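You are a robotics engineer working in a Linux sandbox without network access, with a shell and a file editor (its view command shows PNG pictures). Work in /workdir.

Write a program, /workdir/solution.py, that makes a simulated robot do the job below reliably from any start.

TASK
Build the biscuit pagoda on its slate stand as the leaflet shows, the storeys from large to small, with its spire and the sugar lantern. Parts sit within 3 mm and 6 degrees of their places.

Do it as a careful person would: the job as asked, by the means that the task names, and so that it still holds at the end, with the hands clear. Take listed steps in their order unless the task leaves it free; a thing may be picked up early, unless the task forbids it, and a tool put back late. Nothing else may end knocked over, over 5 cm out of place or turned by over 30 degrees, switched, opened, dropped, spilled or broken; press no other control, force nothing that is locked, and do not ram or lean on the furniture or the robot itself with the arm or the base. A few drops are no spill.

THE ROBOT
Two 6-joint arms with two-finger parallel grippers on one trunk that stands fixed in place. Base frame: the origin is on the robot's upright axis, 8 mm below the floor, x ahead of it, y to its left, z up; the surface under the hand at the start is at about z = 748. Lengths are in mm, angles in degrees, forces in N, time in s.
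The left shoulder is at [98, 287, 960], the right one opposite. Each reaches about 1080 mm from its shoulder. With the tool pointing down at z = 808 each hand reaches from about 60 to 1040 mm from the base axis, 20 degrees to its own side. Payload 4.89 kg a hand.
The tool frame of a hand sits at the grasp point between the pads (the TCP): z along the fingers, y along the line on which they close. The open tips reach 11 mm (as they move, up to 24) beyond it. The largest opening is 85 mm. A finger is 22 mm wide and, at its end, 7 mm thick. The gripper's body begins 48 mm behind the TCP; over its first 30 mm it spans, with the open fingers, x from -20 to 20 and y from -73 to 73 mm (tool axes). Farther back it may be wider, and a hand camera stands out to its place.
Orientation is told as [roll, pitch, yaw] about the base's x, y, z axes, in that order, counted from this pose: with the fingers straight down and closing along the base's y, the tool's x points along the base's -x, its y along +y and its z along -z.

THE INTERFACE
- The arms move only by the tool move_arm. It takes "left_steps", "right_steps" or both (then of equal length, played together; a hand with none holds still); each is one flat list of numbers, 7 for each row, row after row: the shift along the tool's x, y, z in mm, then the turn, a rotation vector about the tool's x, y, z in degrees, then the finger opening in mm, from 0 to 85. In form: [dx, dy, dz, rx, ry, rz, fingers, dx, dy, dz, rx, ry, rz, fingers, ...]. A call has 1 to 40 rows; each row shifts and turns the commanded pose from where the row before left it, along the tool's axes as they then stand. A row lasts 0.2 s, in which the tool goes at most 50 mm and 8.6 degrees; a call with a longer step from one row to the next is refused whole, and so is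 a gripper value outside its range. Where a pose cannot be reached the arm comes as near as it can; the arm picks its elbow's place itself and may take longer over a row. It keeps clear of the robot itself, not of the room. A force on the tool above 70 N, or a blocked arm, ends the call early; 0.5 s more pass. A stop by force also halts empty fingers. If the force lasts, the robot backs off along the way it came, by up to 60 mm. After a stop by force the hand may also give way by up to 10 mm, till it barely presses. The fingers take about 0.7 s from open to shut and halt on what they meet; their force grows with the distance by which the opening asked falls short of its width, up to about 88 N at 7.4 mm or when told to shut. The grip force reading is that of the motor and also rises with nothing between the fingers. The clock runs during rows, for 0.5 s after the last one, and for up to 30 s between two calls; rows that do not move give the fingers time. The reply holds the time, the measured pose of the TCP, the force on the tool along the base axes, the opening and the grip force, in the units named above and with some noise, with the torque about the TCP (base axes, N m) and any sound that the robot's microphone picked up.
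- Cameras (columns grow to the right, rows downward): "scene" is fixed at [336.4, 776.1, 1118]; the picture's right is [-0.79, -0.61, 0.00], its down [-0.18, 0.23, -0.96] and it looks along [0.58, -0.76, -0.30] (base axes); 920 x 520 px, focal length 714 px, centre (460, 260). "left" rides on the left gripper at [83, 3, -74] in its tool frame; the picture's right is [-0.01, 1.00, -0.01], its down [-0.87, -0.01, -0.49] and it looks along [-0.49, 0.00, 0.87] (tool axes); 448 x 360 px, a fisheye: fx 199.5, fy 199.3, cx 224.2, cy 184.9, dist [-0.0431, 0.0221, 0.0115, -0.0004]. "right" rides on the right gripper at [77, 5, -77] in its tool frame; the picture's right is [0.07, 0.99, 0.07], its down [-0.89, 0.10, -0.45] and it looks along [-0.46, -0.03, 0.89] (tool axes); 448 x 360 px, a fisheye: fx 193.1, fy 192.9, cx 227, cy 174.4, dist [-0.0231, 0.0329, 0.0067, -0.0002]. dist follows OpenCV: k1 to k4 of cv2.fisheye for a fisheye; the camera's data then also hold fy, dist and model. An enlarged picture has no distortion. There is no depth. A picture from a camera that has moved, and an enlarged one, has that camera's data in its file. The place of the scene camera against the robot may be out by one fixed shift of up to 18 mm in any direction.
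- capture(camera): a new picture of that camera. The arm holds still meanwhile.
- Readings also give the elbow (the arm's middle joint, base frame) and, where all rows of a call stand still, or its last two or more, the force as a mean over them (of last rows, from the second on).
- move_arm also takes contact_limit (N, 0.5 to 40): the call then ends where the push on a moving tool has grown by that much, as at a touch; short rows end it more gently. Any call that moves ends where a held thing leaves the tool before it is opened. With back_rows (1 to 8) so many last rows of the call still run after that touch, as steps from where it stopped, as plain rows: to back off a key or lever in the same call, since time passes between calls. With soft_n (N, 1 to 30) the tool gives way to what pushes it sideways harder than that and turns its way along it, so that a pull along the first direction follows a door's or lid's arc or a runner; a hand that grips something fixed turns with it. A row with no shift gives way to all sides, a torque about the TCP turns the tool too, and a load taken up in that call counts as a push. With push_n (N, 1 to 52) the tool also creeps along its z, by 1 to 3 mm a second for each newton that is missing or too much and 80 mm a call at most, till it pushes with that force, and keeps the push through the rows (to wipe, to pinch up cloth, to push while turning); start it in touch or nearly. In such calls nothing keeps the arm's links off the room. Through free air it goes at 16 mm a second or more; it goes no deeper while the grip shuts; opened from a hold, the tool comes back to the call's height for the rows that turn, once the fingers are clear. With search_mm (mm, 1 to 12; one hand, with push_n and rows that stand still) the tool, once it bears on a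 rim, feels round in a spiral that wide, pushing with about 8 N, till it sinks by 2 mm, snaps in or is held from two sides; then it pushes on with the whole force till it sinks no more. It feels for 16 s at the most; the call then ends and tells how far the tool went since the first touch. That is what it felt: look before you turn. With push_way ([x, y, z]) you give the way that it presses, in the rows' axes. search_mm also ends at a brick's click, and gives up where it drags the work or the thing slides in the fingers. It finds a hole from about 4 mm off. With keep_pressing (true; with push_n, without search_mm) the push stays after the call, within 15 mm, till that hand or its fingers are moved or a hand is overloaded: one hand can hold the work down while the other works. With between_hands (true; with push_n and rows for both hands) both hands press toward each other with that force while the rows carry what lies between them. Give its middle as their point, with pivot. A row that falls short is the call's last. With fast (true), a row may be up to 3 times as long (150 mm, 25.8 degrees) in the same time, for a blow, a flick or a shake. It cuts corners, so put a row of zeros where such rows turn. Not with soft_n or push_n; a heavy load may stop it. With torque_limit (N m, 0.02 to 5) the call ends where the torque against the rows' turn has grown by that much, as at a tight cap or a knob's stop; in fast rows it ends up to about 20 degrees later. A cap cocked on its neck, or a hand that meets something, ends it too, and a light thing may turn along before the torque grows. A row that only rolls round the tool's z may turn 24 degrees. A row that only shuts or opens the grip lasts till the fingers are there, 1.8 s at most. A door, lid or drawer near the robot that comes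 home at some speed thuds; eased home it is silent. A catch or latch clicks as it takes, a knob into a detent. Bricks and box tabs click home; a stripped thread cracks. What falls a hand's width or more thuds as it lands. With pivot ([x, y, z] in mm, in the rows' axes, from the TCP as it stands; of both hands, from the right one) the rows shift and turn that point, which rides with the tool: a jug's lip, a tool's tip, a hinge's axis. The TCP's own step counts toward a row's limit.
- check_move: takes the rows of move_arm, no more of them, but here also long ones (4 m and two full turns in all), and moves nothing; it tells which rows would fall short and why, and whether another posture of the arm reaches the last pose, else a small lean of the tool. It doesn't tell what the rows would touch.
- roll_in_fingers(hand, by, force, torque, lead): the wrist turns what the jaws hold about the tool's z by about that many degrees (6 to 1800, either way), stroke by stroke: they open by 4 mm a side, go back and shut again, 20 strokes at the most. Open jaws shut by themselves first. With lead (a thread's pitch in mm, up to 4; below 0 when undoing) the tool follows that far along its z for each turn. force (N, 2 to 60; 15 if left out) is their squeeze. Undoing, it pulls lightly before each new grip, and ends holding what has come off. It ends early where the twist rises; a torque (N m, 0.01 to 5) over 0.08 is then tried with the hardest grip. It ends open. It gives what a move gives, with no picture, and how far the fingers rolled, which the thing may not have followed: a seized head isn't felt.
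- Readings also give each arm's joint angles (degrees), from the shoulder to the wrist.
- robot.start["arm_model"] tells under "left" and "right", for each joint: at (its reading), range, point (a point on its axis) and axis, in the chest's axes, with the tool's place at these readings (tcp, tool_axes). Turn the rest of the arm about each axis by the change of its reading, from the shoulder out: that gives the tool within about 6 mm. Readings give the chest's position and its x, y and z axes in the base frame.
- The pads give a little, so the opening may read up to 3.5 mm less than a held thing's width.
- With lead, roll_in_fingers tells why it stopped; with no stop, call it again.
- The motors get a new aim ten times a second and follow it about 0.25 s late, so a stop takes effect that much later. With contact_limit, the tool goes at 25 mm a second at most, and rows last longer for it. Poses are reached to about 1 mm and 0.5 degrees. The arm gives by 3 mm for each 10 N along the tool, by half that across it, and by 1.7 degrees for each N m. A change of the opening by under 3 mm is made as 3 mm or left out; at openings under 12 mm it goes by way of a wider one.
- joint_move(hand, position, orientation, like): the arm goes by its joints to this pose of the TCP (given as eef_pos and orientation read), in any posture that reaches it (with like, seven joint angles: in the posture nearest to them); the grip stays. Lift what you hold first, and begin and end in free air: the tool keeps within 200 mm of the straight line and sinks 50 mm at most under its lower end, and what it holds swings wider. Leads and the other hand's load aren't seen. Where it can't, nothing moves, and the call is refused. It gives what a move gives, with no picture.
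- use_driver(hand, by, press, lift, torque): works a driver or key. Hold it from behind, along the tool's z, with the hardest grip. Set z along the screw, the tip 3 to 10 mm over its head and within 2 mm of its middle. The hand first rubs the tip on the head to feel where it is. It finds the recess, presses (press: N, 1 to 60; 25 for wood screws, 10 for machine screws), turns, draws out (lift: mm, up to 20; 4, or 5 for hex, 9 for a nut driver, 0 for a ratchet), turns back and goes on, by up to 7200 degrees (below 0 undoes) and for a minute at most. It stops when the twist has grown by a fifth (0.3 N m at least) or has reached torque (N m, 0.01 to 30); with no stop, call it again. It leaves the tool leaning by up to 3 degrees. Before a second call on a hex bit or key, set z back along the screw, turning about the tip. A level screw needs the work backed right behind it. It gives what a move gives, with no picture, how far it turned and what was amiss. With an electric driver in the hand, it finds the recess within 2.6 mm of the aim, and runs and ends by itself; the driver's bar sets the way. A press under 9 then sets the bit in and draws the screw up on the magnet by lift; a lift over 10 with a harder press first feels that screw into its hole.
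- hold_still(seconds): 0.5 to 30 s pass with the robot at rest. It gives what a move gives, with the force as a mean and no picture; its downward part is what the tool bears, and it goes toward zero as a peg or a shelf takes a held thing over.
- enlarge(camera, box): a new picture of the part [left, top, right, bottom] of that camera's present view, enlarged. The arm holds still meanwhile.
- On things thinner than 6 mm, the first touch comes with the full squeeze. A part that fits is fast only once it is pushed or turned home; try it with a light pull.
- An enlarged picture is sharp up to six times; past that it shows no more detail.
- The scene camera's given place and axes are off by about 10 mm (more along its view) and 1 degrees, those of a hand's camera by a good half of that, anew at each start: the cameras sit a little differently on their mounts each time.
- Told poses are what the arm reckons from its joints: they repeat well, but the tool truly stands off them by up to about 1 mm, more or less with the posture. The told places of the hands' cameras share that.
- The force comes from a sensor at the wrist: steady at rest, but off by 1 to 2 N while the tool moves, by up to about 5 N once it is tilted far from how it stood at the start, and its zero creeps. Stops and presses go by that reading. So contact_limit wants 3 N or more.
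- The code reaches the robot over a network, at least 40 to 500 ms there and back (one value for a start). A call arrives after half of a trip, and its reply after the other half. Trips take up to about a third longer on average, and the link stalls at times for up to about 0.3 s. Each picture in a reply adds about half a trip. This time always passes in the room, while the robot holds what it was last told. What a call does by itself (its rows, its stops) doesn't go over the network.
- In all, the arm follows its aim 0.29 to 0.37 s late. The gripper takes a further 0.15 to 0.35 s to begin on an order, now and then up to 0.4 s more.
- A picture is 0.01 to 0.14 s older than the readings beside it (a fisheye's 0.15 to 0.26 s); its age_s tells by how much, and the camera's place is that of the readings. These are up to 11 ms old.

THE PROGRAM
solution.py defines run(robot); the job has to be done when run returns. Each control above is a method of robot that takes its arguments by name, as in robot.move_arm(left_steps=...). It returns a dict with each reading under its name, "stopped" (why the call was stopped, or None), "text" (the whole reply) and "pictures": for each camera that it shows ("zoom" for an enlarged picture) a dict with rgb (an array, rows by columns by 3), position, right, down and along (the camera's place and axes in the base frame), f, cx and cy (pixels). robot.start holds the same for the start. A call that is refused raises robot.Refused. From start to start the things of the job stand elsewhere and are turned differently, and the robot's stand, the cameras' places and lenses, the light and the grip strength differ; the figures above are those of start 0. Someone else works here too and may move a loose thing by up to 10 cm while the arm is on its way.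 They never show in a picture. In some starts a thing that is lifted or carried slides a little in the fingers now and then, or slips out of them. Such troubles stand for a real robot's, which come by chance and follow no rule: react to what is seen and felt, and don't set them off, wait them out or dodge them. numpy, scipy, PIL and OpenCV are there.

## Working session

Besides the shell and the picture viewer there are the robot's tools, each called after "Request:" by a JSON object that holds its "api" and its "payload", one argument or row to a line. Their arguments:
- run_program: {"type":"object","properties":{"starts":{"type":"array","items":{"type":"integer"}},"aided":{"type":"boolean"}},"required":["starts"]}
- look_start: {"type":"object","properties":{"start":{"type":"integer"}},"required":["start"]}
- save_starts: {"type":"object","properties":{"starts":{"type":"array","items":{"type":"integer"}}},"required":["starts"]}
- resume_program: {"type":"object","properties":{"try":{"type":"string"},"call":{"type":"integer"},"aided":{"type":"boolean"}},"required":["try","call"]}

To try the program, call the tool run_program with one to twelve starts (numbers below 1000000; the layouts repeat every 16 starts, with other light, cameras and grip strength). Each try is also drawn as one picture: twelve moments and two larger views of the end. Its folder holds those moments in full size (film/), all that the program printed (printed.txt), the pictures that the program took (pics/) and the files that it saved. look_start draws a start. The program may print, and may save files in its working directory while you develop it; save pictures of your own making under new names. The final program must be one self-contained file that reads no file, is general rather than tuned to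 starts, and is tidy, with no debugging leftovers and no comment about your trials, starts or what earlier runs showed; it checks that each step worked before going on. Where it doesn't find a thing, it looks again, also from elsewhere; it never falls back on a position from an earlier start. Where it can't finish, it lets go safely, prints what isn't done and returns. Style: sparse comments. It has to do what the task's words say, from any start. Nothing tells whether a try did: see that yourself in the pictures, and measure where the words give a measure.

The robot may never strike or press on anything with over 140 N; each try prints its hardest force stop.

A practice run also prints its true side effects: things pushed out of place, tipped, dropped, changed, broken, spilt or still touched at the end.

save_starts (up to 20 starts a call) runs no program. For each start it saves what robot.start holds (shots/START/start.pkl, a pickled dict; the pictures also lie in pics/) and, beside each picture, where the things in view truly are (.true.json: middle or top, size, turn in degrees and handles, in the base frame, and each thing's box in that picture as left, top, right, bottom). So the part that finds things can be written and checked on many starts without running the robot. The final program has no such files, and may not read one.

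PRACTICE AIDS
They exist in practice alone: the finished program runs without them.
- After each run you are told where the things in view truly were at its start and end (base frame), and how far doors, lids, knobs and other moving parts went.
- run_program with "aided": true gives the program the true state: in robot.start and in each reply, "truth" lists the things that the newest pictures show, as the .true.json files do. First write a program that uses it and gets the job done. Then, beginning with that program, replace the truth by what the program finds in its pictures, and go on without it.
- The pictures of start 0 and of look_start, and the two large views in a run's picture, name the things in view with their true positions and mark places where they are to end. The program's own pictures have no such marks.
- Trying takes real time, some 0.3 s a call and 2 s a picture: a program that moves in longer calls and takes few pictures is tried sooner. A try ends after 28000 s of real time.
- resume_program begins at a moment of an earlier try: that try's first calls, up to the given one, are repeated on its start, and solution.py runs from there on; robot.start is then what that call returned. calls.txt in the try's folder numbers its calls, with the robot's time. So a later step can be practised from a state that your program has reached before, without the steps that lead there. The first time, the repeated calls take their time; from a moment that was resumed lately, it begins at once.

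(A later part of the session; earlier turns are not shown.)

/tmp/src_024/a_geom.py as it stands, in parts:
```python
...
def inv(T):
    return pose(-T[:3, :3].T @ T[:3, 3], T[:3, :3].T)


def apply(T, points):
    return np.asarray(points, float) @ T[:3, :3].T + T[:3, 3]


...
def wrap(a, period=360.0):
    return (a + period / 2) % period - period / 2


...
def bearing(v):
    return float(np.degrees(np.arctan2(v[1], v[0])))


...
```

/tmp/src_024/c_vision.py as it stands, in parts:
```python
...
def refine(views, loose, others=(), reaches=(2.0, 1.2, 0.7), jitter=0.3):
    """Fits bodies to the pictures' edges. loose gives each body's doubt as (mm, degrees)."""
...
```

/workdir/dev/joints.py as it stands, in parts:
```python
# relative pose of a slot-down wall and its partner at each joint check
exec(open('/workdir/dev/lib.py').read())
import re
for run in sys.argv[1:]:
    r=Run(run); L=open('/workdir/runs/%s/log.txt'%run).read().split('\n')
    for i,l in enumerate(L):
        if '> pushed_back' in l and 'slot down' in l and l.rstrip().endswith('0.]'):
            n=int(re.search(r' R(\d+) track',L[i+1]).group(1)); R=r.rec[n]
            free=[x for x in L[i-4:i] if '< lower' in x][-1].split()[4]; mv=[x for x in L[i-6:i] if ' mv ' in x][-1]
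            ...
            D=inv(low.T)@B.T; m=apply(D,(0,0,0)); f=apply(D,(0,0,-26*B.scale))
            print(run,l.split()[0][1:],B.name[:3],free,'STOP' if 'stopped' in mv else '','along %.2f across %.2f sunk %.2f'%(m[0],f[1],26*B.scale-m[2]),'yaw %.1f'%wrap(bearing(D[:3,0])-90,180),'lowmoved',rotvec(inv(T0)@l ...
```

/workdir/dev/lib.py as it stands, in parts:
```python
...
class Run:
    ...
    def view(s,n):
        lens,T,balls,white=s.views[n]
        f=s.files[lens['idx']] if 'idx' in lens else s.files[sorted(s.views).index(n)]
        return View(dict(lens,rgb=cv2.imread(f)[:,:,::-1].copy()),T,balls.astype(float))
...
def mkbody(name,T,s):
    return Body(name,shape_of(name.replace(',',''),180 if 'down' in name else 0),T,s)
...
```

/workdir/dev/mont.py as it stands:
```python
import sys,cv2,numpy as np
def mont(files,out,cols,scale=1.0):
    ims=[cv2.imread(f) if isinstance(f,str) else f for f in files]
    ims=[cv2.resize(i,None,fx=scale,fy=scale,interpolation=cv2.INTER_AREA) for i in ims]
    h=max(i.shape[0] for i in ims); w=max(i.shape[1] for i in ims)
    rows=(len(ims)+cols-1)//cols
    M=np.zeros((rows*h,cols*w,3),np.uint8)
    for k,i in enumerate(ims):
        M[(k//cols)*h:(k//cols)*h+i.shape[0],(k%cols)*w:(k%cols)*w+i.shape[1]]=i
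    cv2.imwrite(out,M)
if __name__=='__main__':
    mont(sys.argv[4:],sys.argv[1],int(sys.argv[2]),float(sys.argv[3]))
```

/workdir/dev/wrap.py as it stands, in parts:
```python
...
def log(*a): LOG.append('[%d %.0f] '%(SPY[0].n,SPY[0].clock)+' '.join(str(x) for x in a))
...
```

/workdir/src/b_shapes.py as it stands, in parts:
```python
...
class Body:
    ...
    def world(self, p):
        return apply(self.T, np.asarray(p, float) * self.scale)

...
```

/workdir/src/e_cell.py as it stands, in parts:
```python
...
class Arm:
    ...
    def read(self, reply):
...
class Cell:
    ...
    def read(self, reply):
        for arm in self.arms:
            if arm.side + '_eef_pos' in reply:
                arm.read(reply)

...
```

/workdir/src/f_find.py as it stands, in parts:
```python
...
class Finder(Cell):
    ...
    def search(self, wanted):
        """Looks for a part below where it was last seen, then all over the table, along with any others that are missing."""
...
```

```bash
cd /workdir && cat > dev/joints3.py <<'E'
exec(open('/workdir/dev/lib.py').read())
import re
for run in sys.argv[1:]:
    r=Run(run); L=open('/workdir/runs/%s/log.txt'%run).read().split('\n')
    for i,l in enumerate(L):
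        if '> pushed_back large wall' in l and not l.rstrip().endswith('0.]'):
            n=int(re.search(r' R(\d+) track',L[i+1]).group(1)); R=r.rec[n]
            free=[x for x in L[i-4:i] if '< lower' in x][-1].split()[4]; mv=[x for x in L[i-6:i] if ' mv ' in x][-1]
            B=mkbody(*R['after'][0]); O=[mkbody(*b) for b in R['others'] if b[0]!=B.name]; V=[r.view(c) for c in R['views']]; B0=mkbody(*R['before'][0])
            st=next(o for o in O if 'slate' in o.name)
            if (inv(st.T)@B.T)[2,3]>45: continue
            low=[o for o in O if o.name==B.name.replace('down','up')]
            refine(V,{B:(1,2),st:(0.05,0.03),**{o:(1,2) for o in low}},O,(2,1.2,0.7),0.6)
            f=apply(inv(st.T),B.world((0,0,-26))); f0=apply(inv(st.T),B0.world((0,0,-26)))
            print(run,l.split()[0][1:],B.name[-4:],free[0],'S' if 'stopped' in mv else ' ','tab',f,'thought',f0,'yaw %.1f'%wrap(bearing((inv(st.T)@B.T)[:3,0]),90),[apply(inv(st.T),o.world((0,0,-26)))[:2] for o in low],L[i+2].split()[4])
E
python dev/joints3.py 024_start20 024_start39 023_start12 024_start22 024_start3 | sed 's/array//'
```

```text
024_start20 259 t up T   tab [-0.04 -0.17 -2.64] thought [ 0.06 -0.22 -2.96] yaw 0.1 [] 0.26
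024_start20 331 down F   tab [-0.48 -0.73 -1.55] thought [-0.25 -0.06 -1.62] yaw -0.2 [([-0.37, -0.37])] 0.52
024_start20 346 down F   tab [-0.2  -0.96 -1.42] thought [ 0.08 -0.51 -1.42] yaw -0.2 [([ 0.33, -0.61])] 0.16
024_start20 357 down F   tab [-0.56 -0.91 -1.33] thought [-0.26 -0.65 -1.2 ] yaw -0.3 [([-0.48, -0.59])] 0.32
024_start20 367 down F   tab [-0.05  0.3  -1.47] thought [-0.06  0.69 -1.39] yaw -0.2 [([-0.15,  0.11])] 0.17
024_start20 376 down T   tab [-0.54 -0.96 -1.37] thought [-0.36 -0.58 -1.26] yaw -0.2 [([-0.22, -0.62])] 0.13
024_start20 426 down F S tab [-0.49 -0.82 -1.65] thought [-0.15  0.04 -1.3 ] yaw -0.2 [([-0.51, -0.59])] -0.11
024_start20 435 down T   tab [ 0.16 -0.83 -1.65] thought [ 0.46 -0.03 -1.37] yaw -0.2 [([-0.1 , -0.59])] -0.15
024_start20 494 down T   tab [-0.23  0.29 -2.44] thought [ 0.08  0.35 -2.71] yaw -0.6 [([-0.49, -0.41])] 0.52
024_start39 247 t up T   tab [-0.14  0.27 -2.83] thought [-0.18  0.2  -3.  ] yaw 0.1 [] -0.19
024_start39 336 down T   tab [-0.5  -0.5  -1.11] thought [-0.51 -0.53 -1.16] yaw -0.3 [([-0.49, -0.55])] -0.11
024_start39 384 down F S tab [-0.16 -0.46 -1.1 ] thought [-0.19 -0.48 -1.14] yaw -0.3 [([-0.44, -0.6 ])] -0.03
024_start39 393 down T   tab [ 0.23 -0.32 -3.27] thought [ 0.47 -0.29 -3.14] yaw -0.4 [([-0.03, -0.57])] -0.44
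023_start12 246 t up T   tab [-0.14  0.05 -3.48] thought [-0.34  0.08 -3.55] yaw 0.2 [] 0.43
023_start12 326 down T   tab [ 0.04  0.23 -1.16] thought [-0.27  0.27 -0.8 ] yaw 0.3 [([0.26, 0.11])] -0.50
023_start12 368 down F S tab [ 0.55  0.23 -0.94] thought [ 0.25  0.41 -0.74] yaw 0.1 [([0.43, 0.01])] -0.37
023_start12 384 down F S tab [ 0.29 -0.01 -1.2 ] thought [ 0.34 -0.   -0.84] yaw -0.4 [([ 0.43, -0.21])] -0.51
023_start12 398 down T   tab [-0.44 -0.48 -3.16] thought [-0.59 -0.47 -3.04] yaw -0.4 [([-0.49, -0.39])] -0.50
024_start22 251 t up T   tab [ 0.39 -0.18 -1.54] thought [ 0.35  0.05 -1.57] yaw -0.0 [] -0.11
024_start22 336 down T   tab [ 0.1   0.52 -1.57] thought [ 0.06  0.22 -1.81] yaw -0.4 [([0.5 , 0.02])] -0.10
024_start3 253 t up T   tab [-0.67  0.55 -1.8 ] thought [-0.19  0.32 -1.9 ] yaw -0.0 [] -0.44
024_start3 338 down T   tab [-0.27  0.17 -2.79] thought [-0.31 -0.28 -2.51] yaw 0.1 [([-0.15,  0.5 ])] -0.36
```

```bash
cd /workdir && wc -l src/*.py && cat src/h_build.py
```

```text
    96 src/a_geom.py
   339 src/b_shapes.py
   338 src/c_vision.py
   122 src/d_kin.py
   297 src/e_cell.py
   268 src/f_find.py
   315 src/g_grasp.py
   360 src/h_build.py
  2135 total
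# ---------------------------------------------------------------- building

HOVER = 14.0


class Builder(Handler):
    """Sets the parts in their seats, one arm carrying and the other watching."""

    def __init__(self, robot):
        super().__init__(robot)
        self.lantern, self.spire = self.parts[-2:]
        self.vacant = []

    # -- where things belong

    def supports(self, part):
        if part is self.lantern:
            return [self.stand]
        index = self.parts.index(part) if part is not self.spire else 9
        return self.bodies[index - index % 3:index + 1]

    def nominal(self, part):
        """The part's place in the stand's frame."""
        if part is self.stand:
            return np.eye(4)
        if part is self.lantern:
            return pose((Stand.lantern_hole - Z * Ornament.peg) * part.scale)
        storey, step = divmod(self.parts.index(part), 3)
        height = -Ornament.peg if part is self.spire else Wall.shoulder * (1, 1, 2)[step]
        return pose(Z * (storey * (2 * Wall.shoulder + Roof.height) + height) * part.scale, rot(Z * (0, 90, 0)[step]))

    def seat(self, part):
        """The part's place as the parts that bear it actually sit."""
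        bearers = self.supports(part)[-2:]
        wanted = self.nominal(part)
        offers = [inv(self.stand.T) @ b.T @ inv(self.nominal(b)) @ wanted for b in bearers]
        yaw = np.mean([angle_about(Z, wanted[:3, 0], T[:3, 0]) for T in offers])
        return self.stand.T @ pose(np.mean([T[:3, 3] for T in offers], axis=0), rot(Z * yaw) @ wanted[:3, :3])

    def joints(self, part):
        """Heights over its seat at which the part enters a slot, socket or hole."""
        if isinstance(part.shape, Ornament):
            return [Ornament.peg * part.scale]
        whole = Wall.shoulder + Wall.tab
        crossing = isinstance(part.shape, Wall) and part.shape.slot < 0
        return [h * part.scale for h in ([2 * whole, whole] if crossing else []) + [Wall.tab]]

    @staticmethod
    def nearest_twin(part, T, near):
        if isinstance(part.shape, Ornament):
            return pose(T[:3, 3], axes(T[:3, 2], near[:3, 1]))
        return min(twins(part, T), key=lambda twin: gap(twin, near)[1])

    def sits(self, part, place, within):
        part.T = self.nearest_twin(part, part.T, place)
        return bool(np.all(np.less(gap(part.T, place), within)))

    def borne(self, part):
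        return all(b is self.stand or b in self.placed for b in self.supports(part))

    def seated(self, part):
        return self.sits(part, self.seat(part), (1.8, 5.5 if isinstance(part.shape, Ornament) else 2.5))

    # -- keeping an eye on the tower

    def tower_at(self, T):
        return [body.at(T @ inv(self.stand.T) @ body.T) for body in [self.stand] + self.placed]

    def fit_stand(self, views, T, doubt):
        """Fits the stand from this pose; gives the share of its edges that are borne out, their surplus, and the pose."""
        stand, *tower = self.tower_at(T)
        others = tower + [arm.held for arm in self.arms if arm.held]
        quality = track(views, stand, (doubt, doubt, 1, 0.3, 0.3, doubt / 2), others)
        return quality, (quality - 0.4) * sum(len(t) for t in traces(views, stand, others)), stand.T

    def stand_leads(self, arm):
        yield self.stand.T
        middle = self.stand.middle
        places = lattice(middle - (120, 120, 0), middle + (120, 120, 0), 5)[:, :, 0].reshape(-1, 3)
        for swing in (0, -35, 35):
            view = self.overview(arm, *middle[:2], bearing(arm.kin.base - middle) + swing, 55)
            trials = sweep([view], self.stand, [rot(Z * yaw) @ self.stand.T[:3, :3] for yaw in range(-60, 61, 3)], places, self.placed)
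            yield max((self.fit_stand([view], trial.T, 4) for trial in trials[:10]), key=lambda fit: fit[1])[2]

    def watch_stand(self, arm):
        """Follows the stand, and what is on it, if it has been moved."""
        if not self.park(arm):
            return
        self.wait()
        quality, _, T = self.fit_stand([self.zoom(arm, self.stand.middle, 125)], self.stand.T, 2)
        shift = T[:3, 3] - self.stand.T[:3, 3]
        if quality > 0.55 and norm(shift) < 8 and norm(cross(shift, unit(T[:3, 3] - arm.T[:3, 3]))) < 2.5:
            return
        for lead in self.stand_leads(arm):
            views = self.look(arm, self.stand.at(lead).middle, 125, [], elevation=35, distance=340)
            quality, _, T = self.fit_stand(views, lead, 4)
            if quality > 0.58:
                if np.all(np.less(gap(T, self.stand.T), (2, 1))):
                    return
                for body, moved in zip([self.stand] + self.placed, self.tower_at(T)):
                    body.T = moved.T
                self.review(arm)
                raise Setback('the stand has moved')
        raise Setback('the stand is not to be seen')

    def review(self, arm):
        """Checks all that is built; what is amiss, and all above it, counts as loose again."""
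        def in_place(part):
            return part.T is not None and self.sits(part, self.stand.T @ self.nominal(part), (3, 6))

        if not self.placed:
            return
        top = max(part.middle[2] for part in self.placed) + 35 - self.stand.T[2, 3]
        views = self.look(arm, self.stand.world((25, -10, top / 2 - 10)), max(top / 2 + 30, 115), self.placed, 3, 22, 330)
        refine(views, {self.stand: (0.2, 0.1), **{p: (1.0, 1.5) for p in self.placed}}, self.known(), (2.5, 1.5, 1.0), 0.6)
        for part in self.placed[::-1]:
            if isinstance(part.shape, Wall) and any(isinstance(p.shape, Roof) and part in self.supports(p) for p in self.placed):
                continue
            if agreement(views, part, self.known()) < 0.45 or not in_place(part):
                with contextlib.suppress(Setback):
                    self.confirm(part, self.look(arm, part.middle, part.radius + 8, [part], elevation=35))
            if not in_place(part):
                self.placed.remove(part)
        for part in list(self.placed):
            if not self.borne(part):
                self.placed.remove(part)

    # -- setting a part in

    def measure(self, arm, part, views, doubt):
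        """Fits the part together with its supports; tells whether all of them are borne out."""
        supports = self.supports(part)
        track(views, part, doubt, self.known(), arm.T[:3, :3])
        refine(views, {part: (1.5, 2.0), **{b: (0.25, 0.4) for b in supports if b is not self.stand}, self.stand: (0.05, 0.03)},
               self.known(), (2.4, 1.5, 1.0, 0.7), 0.6)
        return min(agreement(views, b, self.known()) for b in [part] + supports[-2:]) > 0.5

    def sights(self, arm, part, count):
        """Pictures of the part at its seat: some from the other arm, then one from its own."""
        seat = self.seat(part)
        centre = (part.middle + seat[:3, 3]) / 2 - 8 * Z
        radius = 0.75 * part.radius + norm(part.middle - seat[:3, 3]) / 2 + 12
        self.wait()
        views = self.look(self.other(arm), centre, radius, [part] + self.supports(part)[-2:], count, 24, 230)
        return views + [self.zoom(arm, centre, radius)]

    def align(self, arm, part):
        """Brings the part right over its seat; returns the tool's pose for the seated part."""
        for attempt in range(5):
            close = part.T[2, 3] - self.seat(part)[2, 3] < self.joints(part)[0] + 7
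            views = self.sights(arm, part, 3 if close else 1 + (attempt > 0))
            self.check_hold(arm)
            expected = inv(self.seat(part)) @ part.T
            if not any(self.measure(arm, part, views, doubt) for doubt in ((1.5, 0.7, 1.5, 1, 3, 1), (5, 1, 5, 3, 14, 3))):
                raise Setback('the %s or its seat does not look as it should' % part.name)
            arm.hold = inv(arm.T) @ part.T
            surprise = gap(inv(self.seat(part)) @ part.T, expected)
            goal = self.nearest_twin(part, self.seat(part), part.T) @ inv(arm.hold)
            if self.room(arm, [goal, shifted(goal, Z * (self.joints(part)[0] + HOVER))], floor=self.board).min() < -self.leeway(part):
                raise Setback('the %s has slid too far in the fingers' % part.name)
            large = surprise[0] > 3 or surprise[1] > 4
            above = shifted(goal, Z * (self.joints(part)[0] + (HOVER if large else 4)))
            self.slide(arm, above, 3, limit=4)
            self.check_hold(arm)
            if close and surprise[0] < 2 and surprise[1] < 3:
                return goal
        raise Setback('the %s does not keep still over its seat' % part.name)

    @staticmethod
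    def leeway(part):
        """How far above its seat the part may be let go."""
        return 5.0 if isinstance(part.shape, Ornament) else 1.0

    def lower(self, arm, height, step, rest):
        """Goes straight down, gently; tells whether the way was free."""
        stopped = self.slide(arm, shifted(arm.T, Z * (height - arm.T[2, 3])), step, limit=4)
        push = self.weigh(arm)[2] - rest
        self.check_hold(arm)
        return not stopped and push < 2.0

    def pushed_back(self, part, point):
        """How far a point of the held part is seen above where the fingers should have it; a light grip gives unfelt."""
        seen = part.at(part.T)
        track([self.zoom(arm, part.middle, part.radius) for arm in self.arms], seen, (0.7, 0.7, 1.5, 3, 3, 1), self.known())
        return seen.world(point)[2] - part.world(point)[2]

    def insert(self, arm, part, goal, rings):
        """Lowers the part joint by joint, feeling around on so many rings where it bears on a rim."""
        rest = self.weigh(arm)[2]
        yaw = bearing(self.stand.T[:3, 0])
        nudges = [0 * Z] + [r * heading(yaw + a + b) for r, b in ((0.7, 0), (1.0, 45), (1.4, 0))[:rings] for a in (0, 180, 90, 270)]
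        for joint, mouth in zip(self.joints(part), part.shape.low[2] * np.array([1, 0, 1])):
            for nudge in nudges:
                above = shifted(goal, nudge + Z * (joint + 2))
                if not self.lower(arm, above[2, 3], 1.5, rest):
                    return False
                self.settle(arm, above, part.world(Z * mouth), 0.2)
                free = self.lower(arm, above[2, 3] - 4.7, 0.6, rest)
                if self.pushed_back(part, Z * mouth) > 1.3:
                    return False
                if free:
                    goal = shifted(goal, nudge)
                    break
                self.slide(arm, above, 2)
            else:
                return False
        short = max(-0.3, 0.3 - self.room(arm, [goal], floor=self.board)[0])
        self.lower(arm, goal[2, 3] + short, 0.6, rest)
        return arm.T[2, 3] - goal[2, 3] < self.leeway(part) + 1.5

    def place(self, arm):
        part, grip = arm.held, arm.grip
        self.watch_stand(self.other(arm))
        rise = self.joints(part)[0] + HOVER
        grip.T = inv(arm.hold)
        strain, target = self.best_target(arm, part, grip, twins(part, self.seat(part)), rise, -self.leeway(part))
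        if np.isinf(strain) or not self.borne(part):
            self.lay_down(arm)
            return
        self.travel(arm, shifted(target @ grip.T, Z * rise))
        for attempt in range(3):
            goal = self.align(arm, part)
            if self.insert(arm, part, goal, attempt + 1):
                break
            self.slide(arm, shifted(arm.T, Z * (goal[2, 3] + rise - arm.T[2, 3])), 3, limit=8)
        else:
            raise Setback('the %s does not go in' % part.name)
        self.let_go(arm)
        seen = self.measure(arm, part, self.sights(arm, part, 2), (0.7, 0.7, 0.7, 1, 1, 1))
        if not (seen and self.seated(part)):
            raise Setback('the %s does not sit right' % part.name)
        self.placed.append(part)

    # -- fetching a part

    def resting_places(self, part):
        """Poses in which the part can lie where a roof has been, or else on the slate."""
        spots = self.vacant + [self.stand.world((102, 20, -8))]
        others = [b for b in self.known(part) if b is not self.stand]
        spots = sorted(spots, key=lambda p: min([b.distance(p) for b in others] + [99]) < part.radius + 5)[:max(1, len(spots) - 1)]
        places = []
        for spot, R in itertools.product(spots, spun([rot(part.shape.lying), rot(-part.shape.lying)], 30)):
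            points = part.shape.skin @ R.T * part.scale
            places.append(pose(spot - (*points[:, :2].mean(0), points[:, 2].min()), R))
        return places

    def lay_down(self, arm):
        part = arm.held
        arm.grip.T = inv(arm.hold)
        for drop in (0, 5, 10, 20, 40):
            strain, target = self.best_target(arm, part, arm.grip, [shifted(T, Z * drop) for T in self.resting_places(part)], 25, 0.3)
            if np.isfinite(strain):
                return self.put_down(arm, target)
        raise Setback('there is no place to put the %s down' % part.name)

    def dislodge(self, part):
        self.snags = []
        if part.rolls:
            self.herd(part)
        part.lose()
        raise Setback('there was no way to grip the %s' % part.name)

    def set_aside(self, part):
        """Lays an ornament down in the open, by choice with its head toward the robot, where it is easy to take."""
        places = self.resting_places(part)
        for need, targets in itertools.product((0.6, -1.5, -3.5), ([T for T in places if T[0, 2] < -0.4], places)):
            plan = self.choose(part, ornament_grips(part, part.shape.stations), targets, 25, need)
            if plan:
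                self.pick(part, *plan[:3])
                return self.put_down(plan[0], plan[3])
        self.dislodge(part)

    def fetch(self, part):
        """Picks the part up, or does one thing that helps toward that."""
        ornaments = [p for p in (self.lantern, self.spire) if p in self.loose() and p.T is not None]
        if self.snags and self.tried[-1][1].rolls:
            self.dislodge(self.tried[-1][1])
        lifted = np.vstack([part.world(part.shape.skin) + Z * h for h in (6, 12, 18, 24)])
        for other in ornaments:
            if part not in ornaments and other.distance(lifted).min() < 1:
                return self.set_aside(other)
        for choice in ornaments if part in ornaments else [part]:
            plan = self.choose(choice, grips(choice), twins(choice, self.seat(choice)), self.joints(choice)[0] + HOVER)
            if plan:
                self.pick(choice, *plan[:3])
                if isinstance(choice.shape, Roof) and abs(plan[2][2, 3] - self.board) < 3:
                    self.vacant.append(plan[2][:3, 3])
                return
        if isinstance(part.shape, Wall):
            plan = self.choose_handover(part, grips(part), twins(part, self.seat(part)), self.joints(part)[0] + HOVER)
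            if plan:
                self.pick(part, *plan[:3])
                return self.hand_over(plan[0], *plan[3:])
        near = [p for p in ornaments if norm(p.middle - part.middle) < 150]
        if not near:
            self.dislodge(part)
        self.set_aside(min(near, key=lambda p: norm(p.middle - part.middle)))

    # -- the whole job

    def advance(self):
        for arm in self.arms:
            if arm.held:
                self.check_hold(arm)
                arm.grip.goes += 1
                return self.place(arm) if arm.grip.goes % 4 else self.lay_down(arm)
        part = min(self.loose(), key=lambda p: p.T is not None or p.last is None)
        if part.T is None:
            self.search(part)
        elif self.borne(part) and self.seated(part):
            self.confirm(part, self.look(self.nearest_arms(part.middle)[0], part.middle, part.radius + 8, [part], elevation=30))
            self.placed += [part] * self.seated(part)
        else:
            self.fetch(part)
        if part.T is None:
            raise Setback('the %s is not to be found' % part.name, weight=3)

    def build(self):
        self.calibrate()
        setbacks = 0
        for _ in range(90):
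            count = len(self.placed)
            try:
                if count < len(self.parts):
                    self.advance()
                else:
                    self.review(self.nearest_arms(self.stand.middle)[0])
                    if len(self.placed) == count:
                        return
            except (Setback, self.robot.Refused) as trouble:
                print('Setback: %s.' % trouble)
                self.wait(1.0)
                setbacks += getattr(trouble, 'weight', 1)
            setbacks *= len(self.placed) <= count
            if setbacks > 9:
                return

    def withdraw(self):
        for arm in self.arms:
            with contextlib.suppress(Setback, self.robot.Refused):
                if arm.held:
                    self.lay_down(arm)
            with contextlib.suppress(Setback, self.robot.Refused):
                if arm.held:
                    self.slide(arm, shifted(arm.T, Z * (self.board - arm.held.middle[2])), 3, limit=4)
                    self.let_go(arm)
        for arm in self.arms * 2:
            with contextlib.suppress(Setback, self.robot.Refused):
                self.park(arm)


def run(robot):
    builder = Builder(robot)
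    try:
        builder.build()
    except (Setback, robot.Refused) as trouble:
        print('Stopped: %s.' % trouble)
    builder.withdraw()
    missing = [part.name for part in builder.parts if part not in builder.placed]
    print('Not in place: %s.' % '; '.join(missing) if missing else 'The pagoda is built, with its spire and lantern.')
```

```bash
cd /workdir && cat src/g_grasp.py
```

```text
# ---------------------------------------------------------------- taking parts

STANDOFF = 50.0
SPARE = 7.0
EDGEWISE = 4.0  # cost of gripping a biscuit by its edges, which may crumble
THINNEST = 5.9  # asked to close further, the jaws bite with their full force


class Grip:
    """A way to hold a part: the tool's pose in the part's frame, with the contact at (side, depth) on the pads."""

    def __init__(self, contact, R, width, cost, side=0.0, depth=11.0, play=6.0):
        self.T = pose(np.array(contact) - R @ (side, 0, tip_reach(width) - depth), R)
        self.width, self.open, self.cost = width, min(width + 2 * play, 85.0), cost
        self.goes = 0

    def fits(self, body):
        for opening in (self.width, self.open):
            balls = hand_balls(opening)
            clear = body.at(inv(self.T)).distance(balls[:, :3]) - balls[:, 3]
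            if (clear < np.where(balls[:, 3] > 6, 2.5, -0.6)).any():
                return False
        return True

    def clear_of(self, other):
        mine, its = (np.vstack([hand_balls(opening) for opening in (g.width, g.open)]) for g in (self, other))
        return float((cdist(apply(self.T, mine[:, :3]), apply(other.T, its[:, :3])) - mine[:, 3:] - its[:, 3]).min())


def tilted(degrees):
    return rot(Y * degrees) @ DOWN


def shallow_grip(frame, tilt, low, high, width, cost, play=6.0):
    """Grips the band between two heights in a frame, with the pads' lowest corner on its lower edge."""
    pad = lattice((-11, 0, -36), (11, 0, 0), 1).reshape(-1, 3) @ tilted(tilt).T
    rise = low - pad[:, 2].min()
    across = pad[pad[:, 2] + rise < high, 0].mean()
    return Grip(apply(frame, (-across, 0, rise)), frame[:3, :3] @ tilted(tilt), width, cost, depth=0, play=play)


def wall_grips(wall):
    s, length = wall.scale, 2 * wall.shape.half * wall.scale
    for tilt, x, z in itertools.product(range(-180, 180, 15), (0, -18, 18, -24, 24, -30, 30), (10, -10)):
        if abs(x) < length / 2 - 6:
            yield Grip((x, 0, z), tilted(tilt), 7 * s, abs(tilt) / 100 + abs(x) / 30 + (z < 0) / 3, play=4.0)
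    endwise, flat = turn(90 * Z), [turn(90 * X), turn(-90 * X)]
    if length < 79:
        for tilt, z in itertools.product(range(-180, 180, 10), (10, -10)):
            yield Grip(Z * z, endwise[:3, :3] @ tilted(tilt), length, EDGEWISE + abs(tilt) / 100 + (z < 0) / 3)
        for tilt, face in itertools.product(range(-60, 61, 15), flat):
            yield shallow_grip(face @ endwise, tilt, -2.2, 3.3, length, EDGEWISE + 1)
    end = max(31, wall.shape.half - 2) * s
    for x, width in ((0, 52 * s), (-end, 42 * s), (end, 42 * s)):
        for tilt, face in itertools.product(range(-45, 46, 15), flat):
            yield shallow_grip(shifted(face, X * x), tilt, -2.2, 3.3, width, EDGEWISE + 1 + abs(tilt) / 60)


def roof_grips(roof):
    low, high, width = np.array([17.3, Roof.height, 2 * Roof.block]) * roof.scale
    for tilt in range(-60, 61, 6):
        yield shallow_grip(np.eye(4), tilt, low, high, width, abs(tilt) / 50)


def ornament_grips(ornament, stations):
    for (z, radius), tilt, margin, side, play in itertools.product(stations, range(-105, 106, 15), (9, 7, 5), (0, -1, 1), (5, 2.5)):
        cost = abs(tilt) / 250 + (9 - margin) / 6 + abs(side) / 5 + (5 - play) / 4
        yield Grip(Z * z * ornament.scale, tilted(tilt), 2 * radius * ornament.scale, cost, side * (11 - margin), margin, play)


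def cages(ornament):
    """Ways to straddle a lying ornament loosely, if need be askew or only by its top."""
    z, radius = np.array(ornament.shape.stations[0]) * ornament.scale
    for lean, flip, skew, depth in itertools.product((0, -25, 25, -45, 45), (1, -1), (0, -20, 20, -40, 40), (2, 3.5 - radius)):
        cost = abs(lean) / 90 + abs(skew) / 40 + (depth < 0)
        yield Grip(Z * z, rot(X * skew) @ tilted(90 * flip + lean), 2 * radius + 8 + 0.7 * abs(skew), cost, depth=depth, play=0)


def grips(body):
    if isinstance(body.shape, Ornament):
        return ornament_grips(body, body.shape.stations[:1])
    return wall_grips(body) if isinstance(body.shape, Wall) else roof_grips(body)


def twins(body, T):
    """The poses in which the body looks the same as in T."""
    if isinstance(body.shape, Ornament) and T[2, 2] < 0.995:
        T = pose(T[:3, 3], axes(T[:3, 2], cross(Z, T[:3, 2])))
    return [T @ turn(Z * spin) for spin in range(0, 360, body.shape.period)]


def backed_off(T, distance=STANDOFF):
    return T @ pose(-Z * distance)


class Handler(Finder):
    """Plans grasps, picks parts up and puts them down."""

    def __init__(self, robot):
        super().__init__(robot)
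        self.tried = []

    def strain(self, arm, body, grip, rise, floor, need):
        """How awkward it is to hold the body where it is and up to some height above; infinite if impossible."""
        T = body.T @ grip.T
        coming = [backed_off(T, d) for d in (0, 12, 28, STANDOFF)]
        going = [shifted(T, Z * rise * share) for share in (0, 0.4, 1)]
        spare = min(arm.kin.spare(P) for P in (T, coming[-1], going[-1]))
        roll = abs(arm.kin.roll(T))
        if spare < SPARE or roll > arm.kin.roll_limit - 3:
            return np.inf
        room = np.r_[self.room(arm, coming, grip.open, body, floor=floor), self.room(arm, going, grip.width, body, floor=floor)]
        if room.min() < need:
            return np.inf
        return (ramp(room.min(), 4, -4) * 2.4 + ramp(room[3], 25, 0) * 0.3 + ramp(spare, 45, 5) * 0.7 + ramp(roll, 155, 168) * 2
                + roll / 900 + angle(T[:3, 2], -Z) / 300 + ramp(abs(T[1, 3] - arm.kin.base[1]), 480, 800))

    def best_target(self, arm, part, grip, targets, rise, need=0.6):
        floor = min(apply(targets[0], part.shape.skin * part.scale)[:, 2].min(), self.board + 14)
        targets = [T for T in targets if (T @ grip.T)[2, 2] < 0.3 and arm.kin.spare(T @ grip.T) > SPARE]
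        if targets:
            clear = self.clearance(carry(np.array(targets) @ grip.T, hand_balls(grip.open, arm.case)), part, floor)
            targets = list(itertools.compress(targets, clear >= need))
        return min(((self.strain(arm, part.at(T), grip, rise, floor, need), T) for T in targets[::1 + len(targets) // 14]),
                   key=lambda o: o[0], default=(np.inf, None))

    def best_start(self, arm, part, grip, need=0.6):
        """The part's pose in the grasp; a wall that is hard to reach may be leant a little in its holder."""
        best = self.best_target(arm, part, grip, twins(part, part.T), 20, need)
        foot = pose(Z * part.shape.low[2] * part.scale)
        for lean in (3, 6):
            if isinstance(part.shape, Wall) and part.T[2, 2] > 0.99 and best[0] > lean / 3:
                leant = twins(part, part.T @ foot @ turn(X * lean) @ inv(foot)) + twins(part, part.T @ foot @ turn(-X * lean) @ inv(foot))
                strain, T = self.best_target(arm, part, grip, leant, 20, need)
                best = min(best, (strain + lean / 3, T), key=lambda o: o[0])
        return best

    def habit(self, arm, part, grip):
        """Cost of taking a part yet again in much the same way."""
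        times = sum(a is arm and p is part and gap(T, grip.T)[1] < 20 for a, p, T in self.tried)
        return 1.2 * max(0, times - 1)

    def choose(self, part, options, targets, rise, need=0.6):
        """The best arm, grip, pose of the part in the grasp and target for a transfer, or None."""
        best, plan = np.inf, None
        for grip in sorted(options, key=lambda g: g.cost):
            if grip.cost > best - 0.5:
                break
            for arm in self.arms if grip.fits(part) else []:
                take, start = self.best_start(arm, part, grip, need)
                take += self.habit(arm, part, grip)
                if grip.cost + take < best:
                    put, target = self.best_target(arm, part, grip, targets, rise)
                    if grip.cost + take + put < best:
                        best, plan = grip.cost + take + put, (arm, grip, start, target)
        return plan

    def meeting(self, giver, first, second):
        """A pose in free air at which both arms can hold a part with these grips, or None."""
        taker, a, b = self.other(giver), first.T[:3, 2], second.T[:3, 2]
        if not 55 < angle(a, b) < 150 or first.clear_of(second) < 5:
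            return None
        for (x, height), dip, swing in itertools.product(((700, 220), (680, 380), (560, 220)), (45, 20, 70), (0, -20, 20)):
            R = rot(Z * swing) @ axes(rot(Y * dip) @ X, taker.kin.base - giver.kin.base) @ axes(a + b, a - b).T
            P = pose((x, 0, self.board + height), R)
            hands = (giver, P @ first.T), (taker, P @ second.T)
            if all(min(arm.kin.spare(Q, 0.85) for Q in (T, backed_off(T))) > 20 and abs(arm.kin.roll(T)) < 150
                   and self.room(arm, [T, backed_off(T)], 60).min() > 40 for arm, T in hands):
                mine, its = (arm.kin.balls(T) for arm, T in hands)
                if (cdist(mine[:, :3], its[:, :3]) - mine[:, 3:] - its[:, 3]).min() > 40:
                    return P
        return None

    def choose_handover(self, part, options, targets, rise):
        """The giving arm, its grip, the part's pose in it, the other arm's grip and where they meet, or None."""
        options = [g for g in options if g.fits(part)]
        plans = []
        for giver in self.arms:
            takes = [(g, *self.best_start(giver, part, g)) for g in options]
            puts = [(g, self.best_target(self.other(giver), part, g, targets, rise)[0]) for g in options]
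            plans += [(first.cost + take + second.cost + put, giver, first, start, second)
                      for first, take, start in takes for second, put in puts if np.isfinite(take + put)]
        for _, giver, first, start, second in sorted(plans, key=lambda p: p[0]):
            P = self.meeting(giver, first, second)
            if P is not None:
                return giver, first, start, second, P
        return None

    def confirm(self, part, views):
        """Refits a part; it counts as lost unless the newest picture bears it out."""
        holders = [arm for arm in self.arms if arm.held is part]
        for doubt in ((2, 2, 2, 1.5, 1.5, 1.5), (5, 5, 3, 6, 6, 6)):
            trial = part.at(part.T)
            track(views, trial, doubt, self.known())
            if agreement(views[-1:], trial, self.known()) > 0.5:
                part.T = trial.T
                for arm in holders:
                    arm.hold = inv(arm.T) @ part.T
                return
        if not holders:
            part.lose()
        raise Setback('the %s is no longer where it was' % part.name)

    def check_hold(self, arm):
        """A grip may read no force and still hold, so the picture has the last word."""
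        if arm.pinch > 0.7:
            return
        self.wait()
        part, seen = arm.held, arm.held.at(arm.held.T)
        quality = track([self.zoom(arm, part.middle, part.radius)], seen, (1, 1, 1, 2, 2, 2), self.known())
        if quality < 0.55 or gap(seen.T, part.T)[0] > 3:
            arm.held = None
            part.lose()
            self.let_go(arm)
            raise Setback('the %s is not in the fingers' % part.name)

    def close_on(self, arm, grip, shape):
        """Closes the fingers with the force that suits the shape; they land off the opening asked, so it may take a few goes."""
        aim = grip.width - max(0.3 + 1.2 * shape.pinch / arm.stiffness, shape.squeeze)
        force = min(0.75 * shape.pinch, 0.8 * arm.stiffness * (grip.width + 0.3 - THINNEST))
        for attempt in range(8):
            self.set_fingers(arm, max(aim, THINNEST))
            if not -3.5 < arm.width - grip.width < 2.5:
                break
            if arm.pinch > force * (1 - 0.06 * attempt):
                return True
            aim -= 0.6 * (force - arm.pinch) / arm.stiffness
            self.set_fingers(arm, min(grip.open, grip.width + 8) - 0.37 * (attempt % 3))
        return False

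    def note_snags(self, arm):
        """Marks the room beyond both fingertips as taken."""
        corner = np.array([-11, arm.width / 2, tip_reach(arm.width) + 1.5])
        self.snags += [Body('snag', Shape(corner, corner + (22, 7, 12)), arm.T @ turn(Z * spin)) for spin in (0, 180)]

    def reach(self, arm, part, grip, start):
        """Looks at the part from afar and from close by, then puts the fingers round it; gives its pose and what blocked them."""
        offset = inv(part.T) @ start
        self.set_fingers(arm, 85)
        views = self.look(arm, part.middle, part.radius + 8, [part], 1, facing=part.T[:3, 1] if isinstance(part.shape, Wall) else None)
        self.confirm(part, views)
        self.set_fingers(arm, grip.open)
        self.travel(arm, backed_off(part.T @ offset @ grip.T))
        self.wait()
        self.confirm(part, views + [self.zoom(arm, part.middle, part.radius)])
        goal = part.T @ offset @ grip.T
        return part.T @ offset, self.slide(arm, backed_off(goal, 28), 4, 5) or self.slide(arm, goal, 2, 5)

    def seize(self, arm, part, grip, start):
        start, blocked = self.reach(arm, part, grip, start)
        goal = start @ grip.T
        if blocked:
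            self.note_snags(arm)
        else:
            self.settle(arm, goal)
        if blocked or not self.close_on(arm, grip, part.shape):
            self.set_fingers(arm, grip.open)
            self.slide(arm, backed_off(goal), 6)
            raise Setback('the fingers did not get hold of the %s' % part.name)
        arm.held, arm.hold, arm.grip = part, inv(arm.T) @ start, grip
        self.snags = []

    def pick(self, part, arm, grip, start):
        self.tried.append((arm, part, grip.T))
        self.seize(arm, part, grip, start)
        stuck = self.slide(arm, shifted(arm.T, 20 * Z), 3, 15)
        self.check_hold(arm)
        if stuck:
            self.let_go(arm)
            raise Setback('the %s does not come free' % part.name)

    def herd(self, part):
        """Turns a lying ornament between the open fingers and rolls it away from what it lies against."""
        options = []
        for grip, arm in itertools.product(filter(lambda g: g.fits(part), cages(part)), self.arms):
            level = sorted(twins(part, part.T), key=lambda T: abs((T @ grip.T)[2, 1]))[:10]
            options.append((*self.best_target(arm, part, grip, level, 0, -1), arm, grip))
        strain, start, arm, grip = min(options, key=lambda o: o[0] + o[3].cost)
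        if np.isinf(strain):
            return
        width = 2 * part.shape.high[0] * part.scale
        if not self.reach(arm, part, grip, start)[1]:
            self.slide(arm, shifted(arm.T, -width * Z), 1.5, limit=4)
        self.set_fingers(arm, width + 8)
        here = part.world(Z * part.shape.stations[0][0])
        ways = [way for way in np.outer((30, -30), heading(bearing(arm.T[:3, 1]))) if arm.kin.spare(shifted(arm.T, way)) > 3]
        for way in sorted(ways, key=lambda way: -min(b.distance(here + way) for b in self.known(part) + self.bumps)):
            if not self.slide(arm, shifted(arm.T, way), 1.5, limit=4):
                break
        self.wait(1.0)
        self.slide(arm, backed_off(shifted(arm.T, 20 * Z), 25), 3, limit=6)

    def hand_over(self, giver, grip, meeting):
        taker = self.other(giver)
        self.park(taker)
        self.travel(giver, meeting @ inv(giver.hold))
        self.seize(taker, giver.held, grip, giver.held.T)
        self.let_go(giver)
        self.check_hold(taker)
        self.park(giver)

    def let_go(self, arm):
        arm.held = None
        self.set_fingers(arm, arm.grip.open)
        self.slide(arm, backed_off(arm.T), 5, limit=6)

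    def put_down(self, arm, target):
        goal = target @ inv(arm.hold)
        self.travel(arm, shifted(goal, 25 * Z))
        if not self.slide(arm, shifted(goal, 4 * Z), 3, limit=4):
            self.slide(arm, shifted(goal, -0.5 * Z), 0.8, limit=4)
        self.check_hold(arm)
        self.let_go(arm)
```

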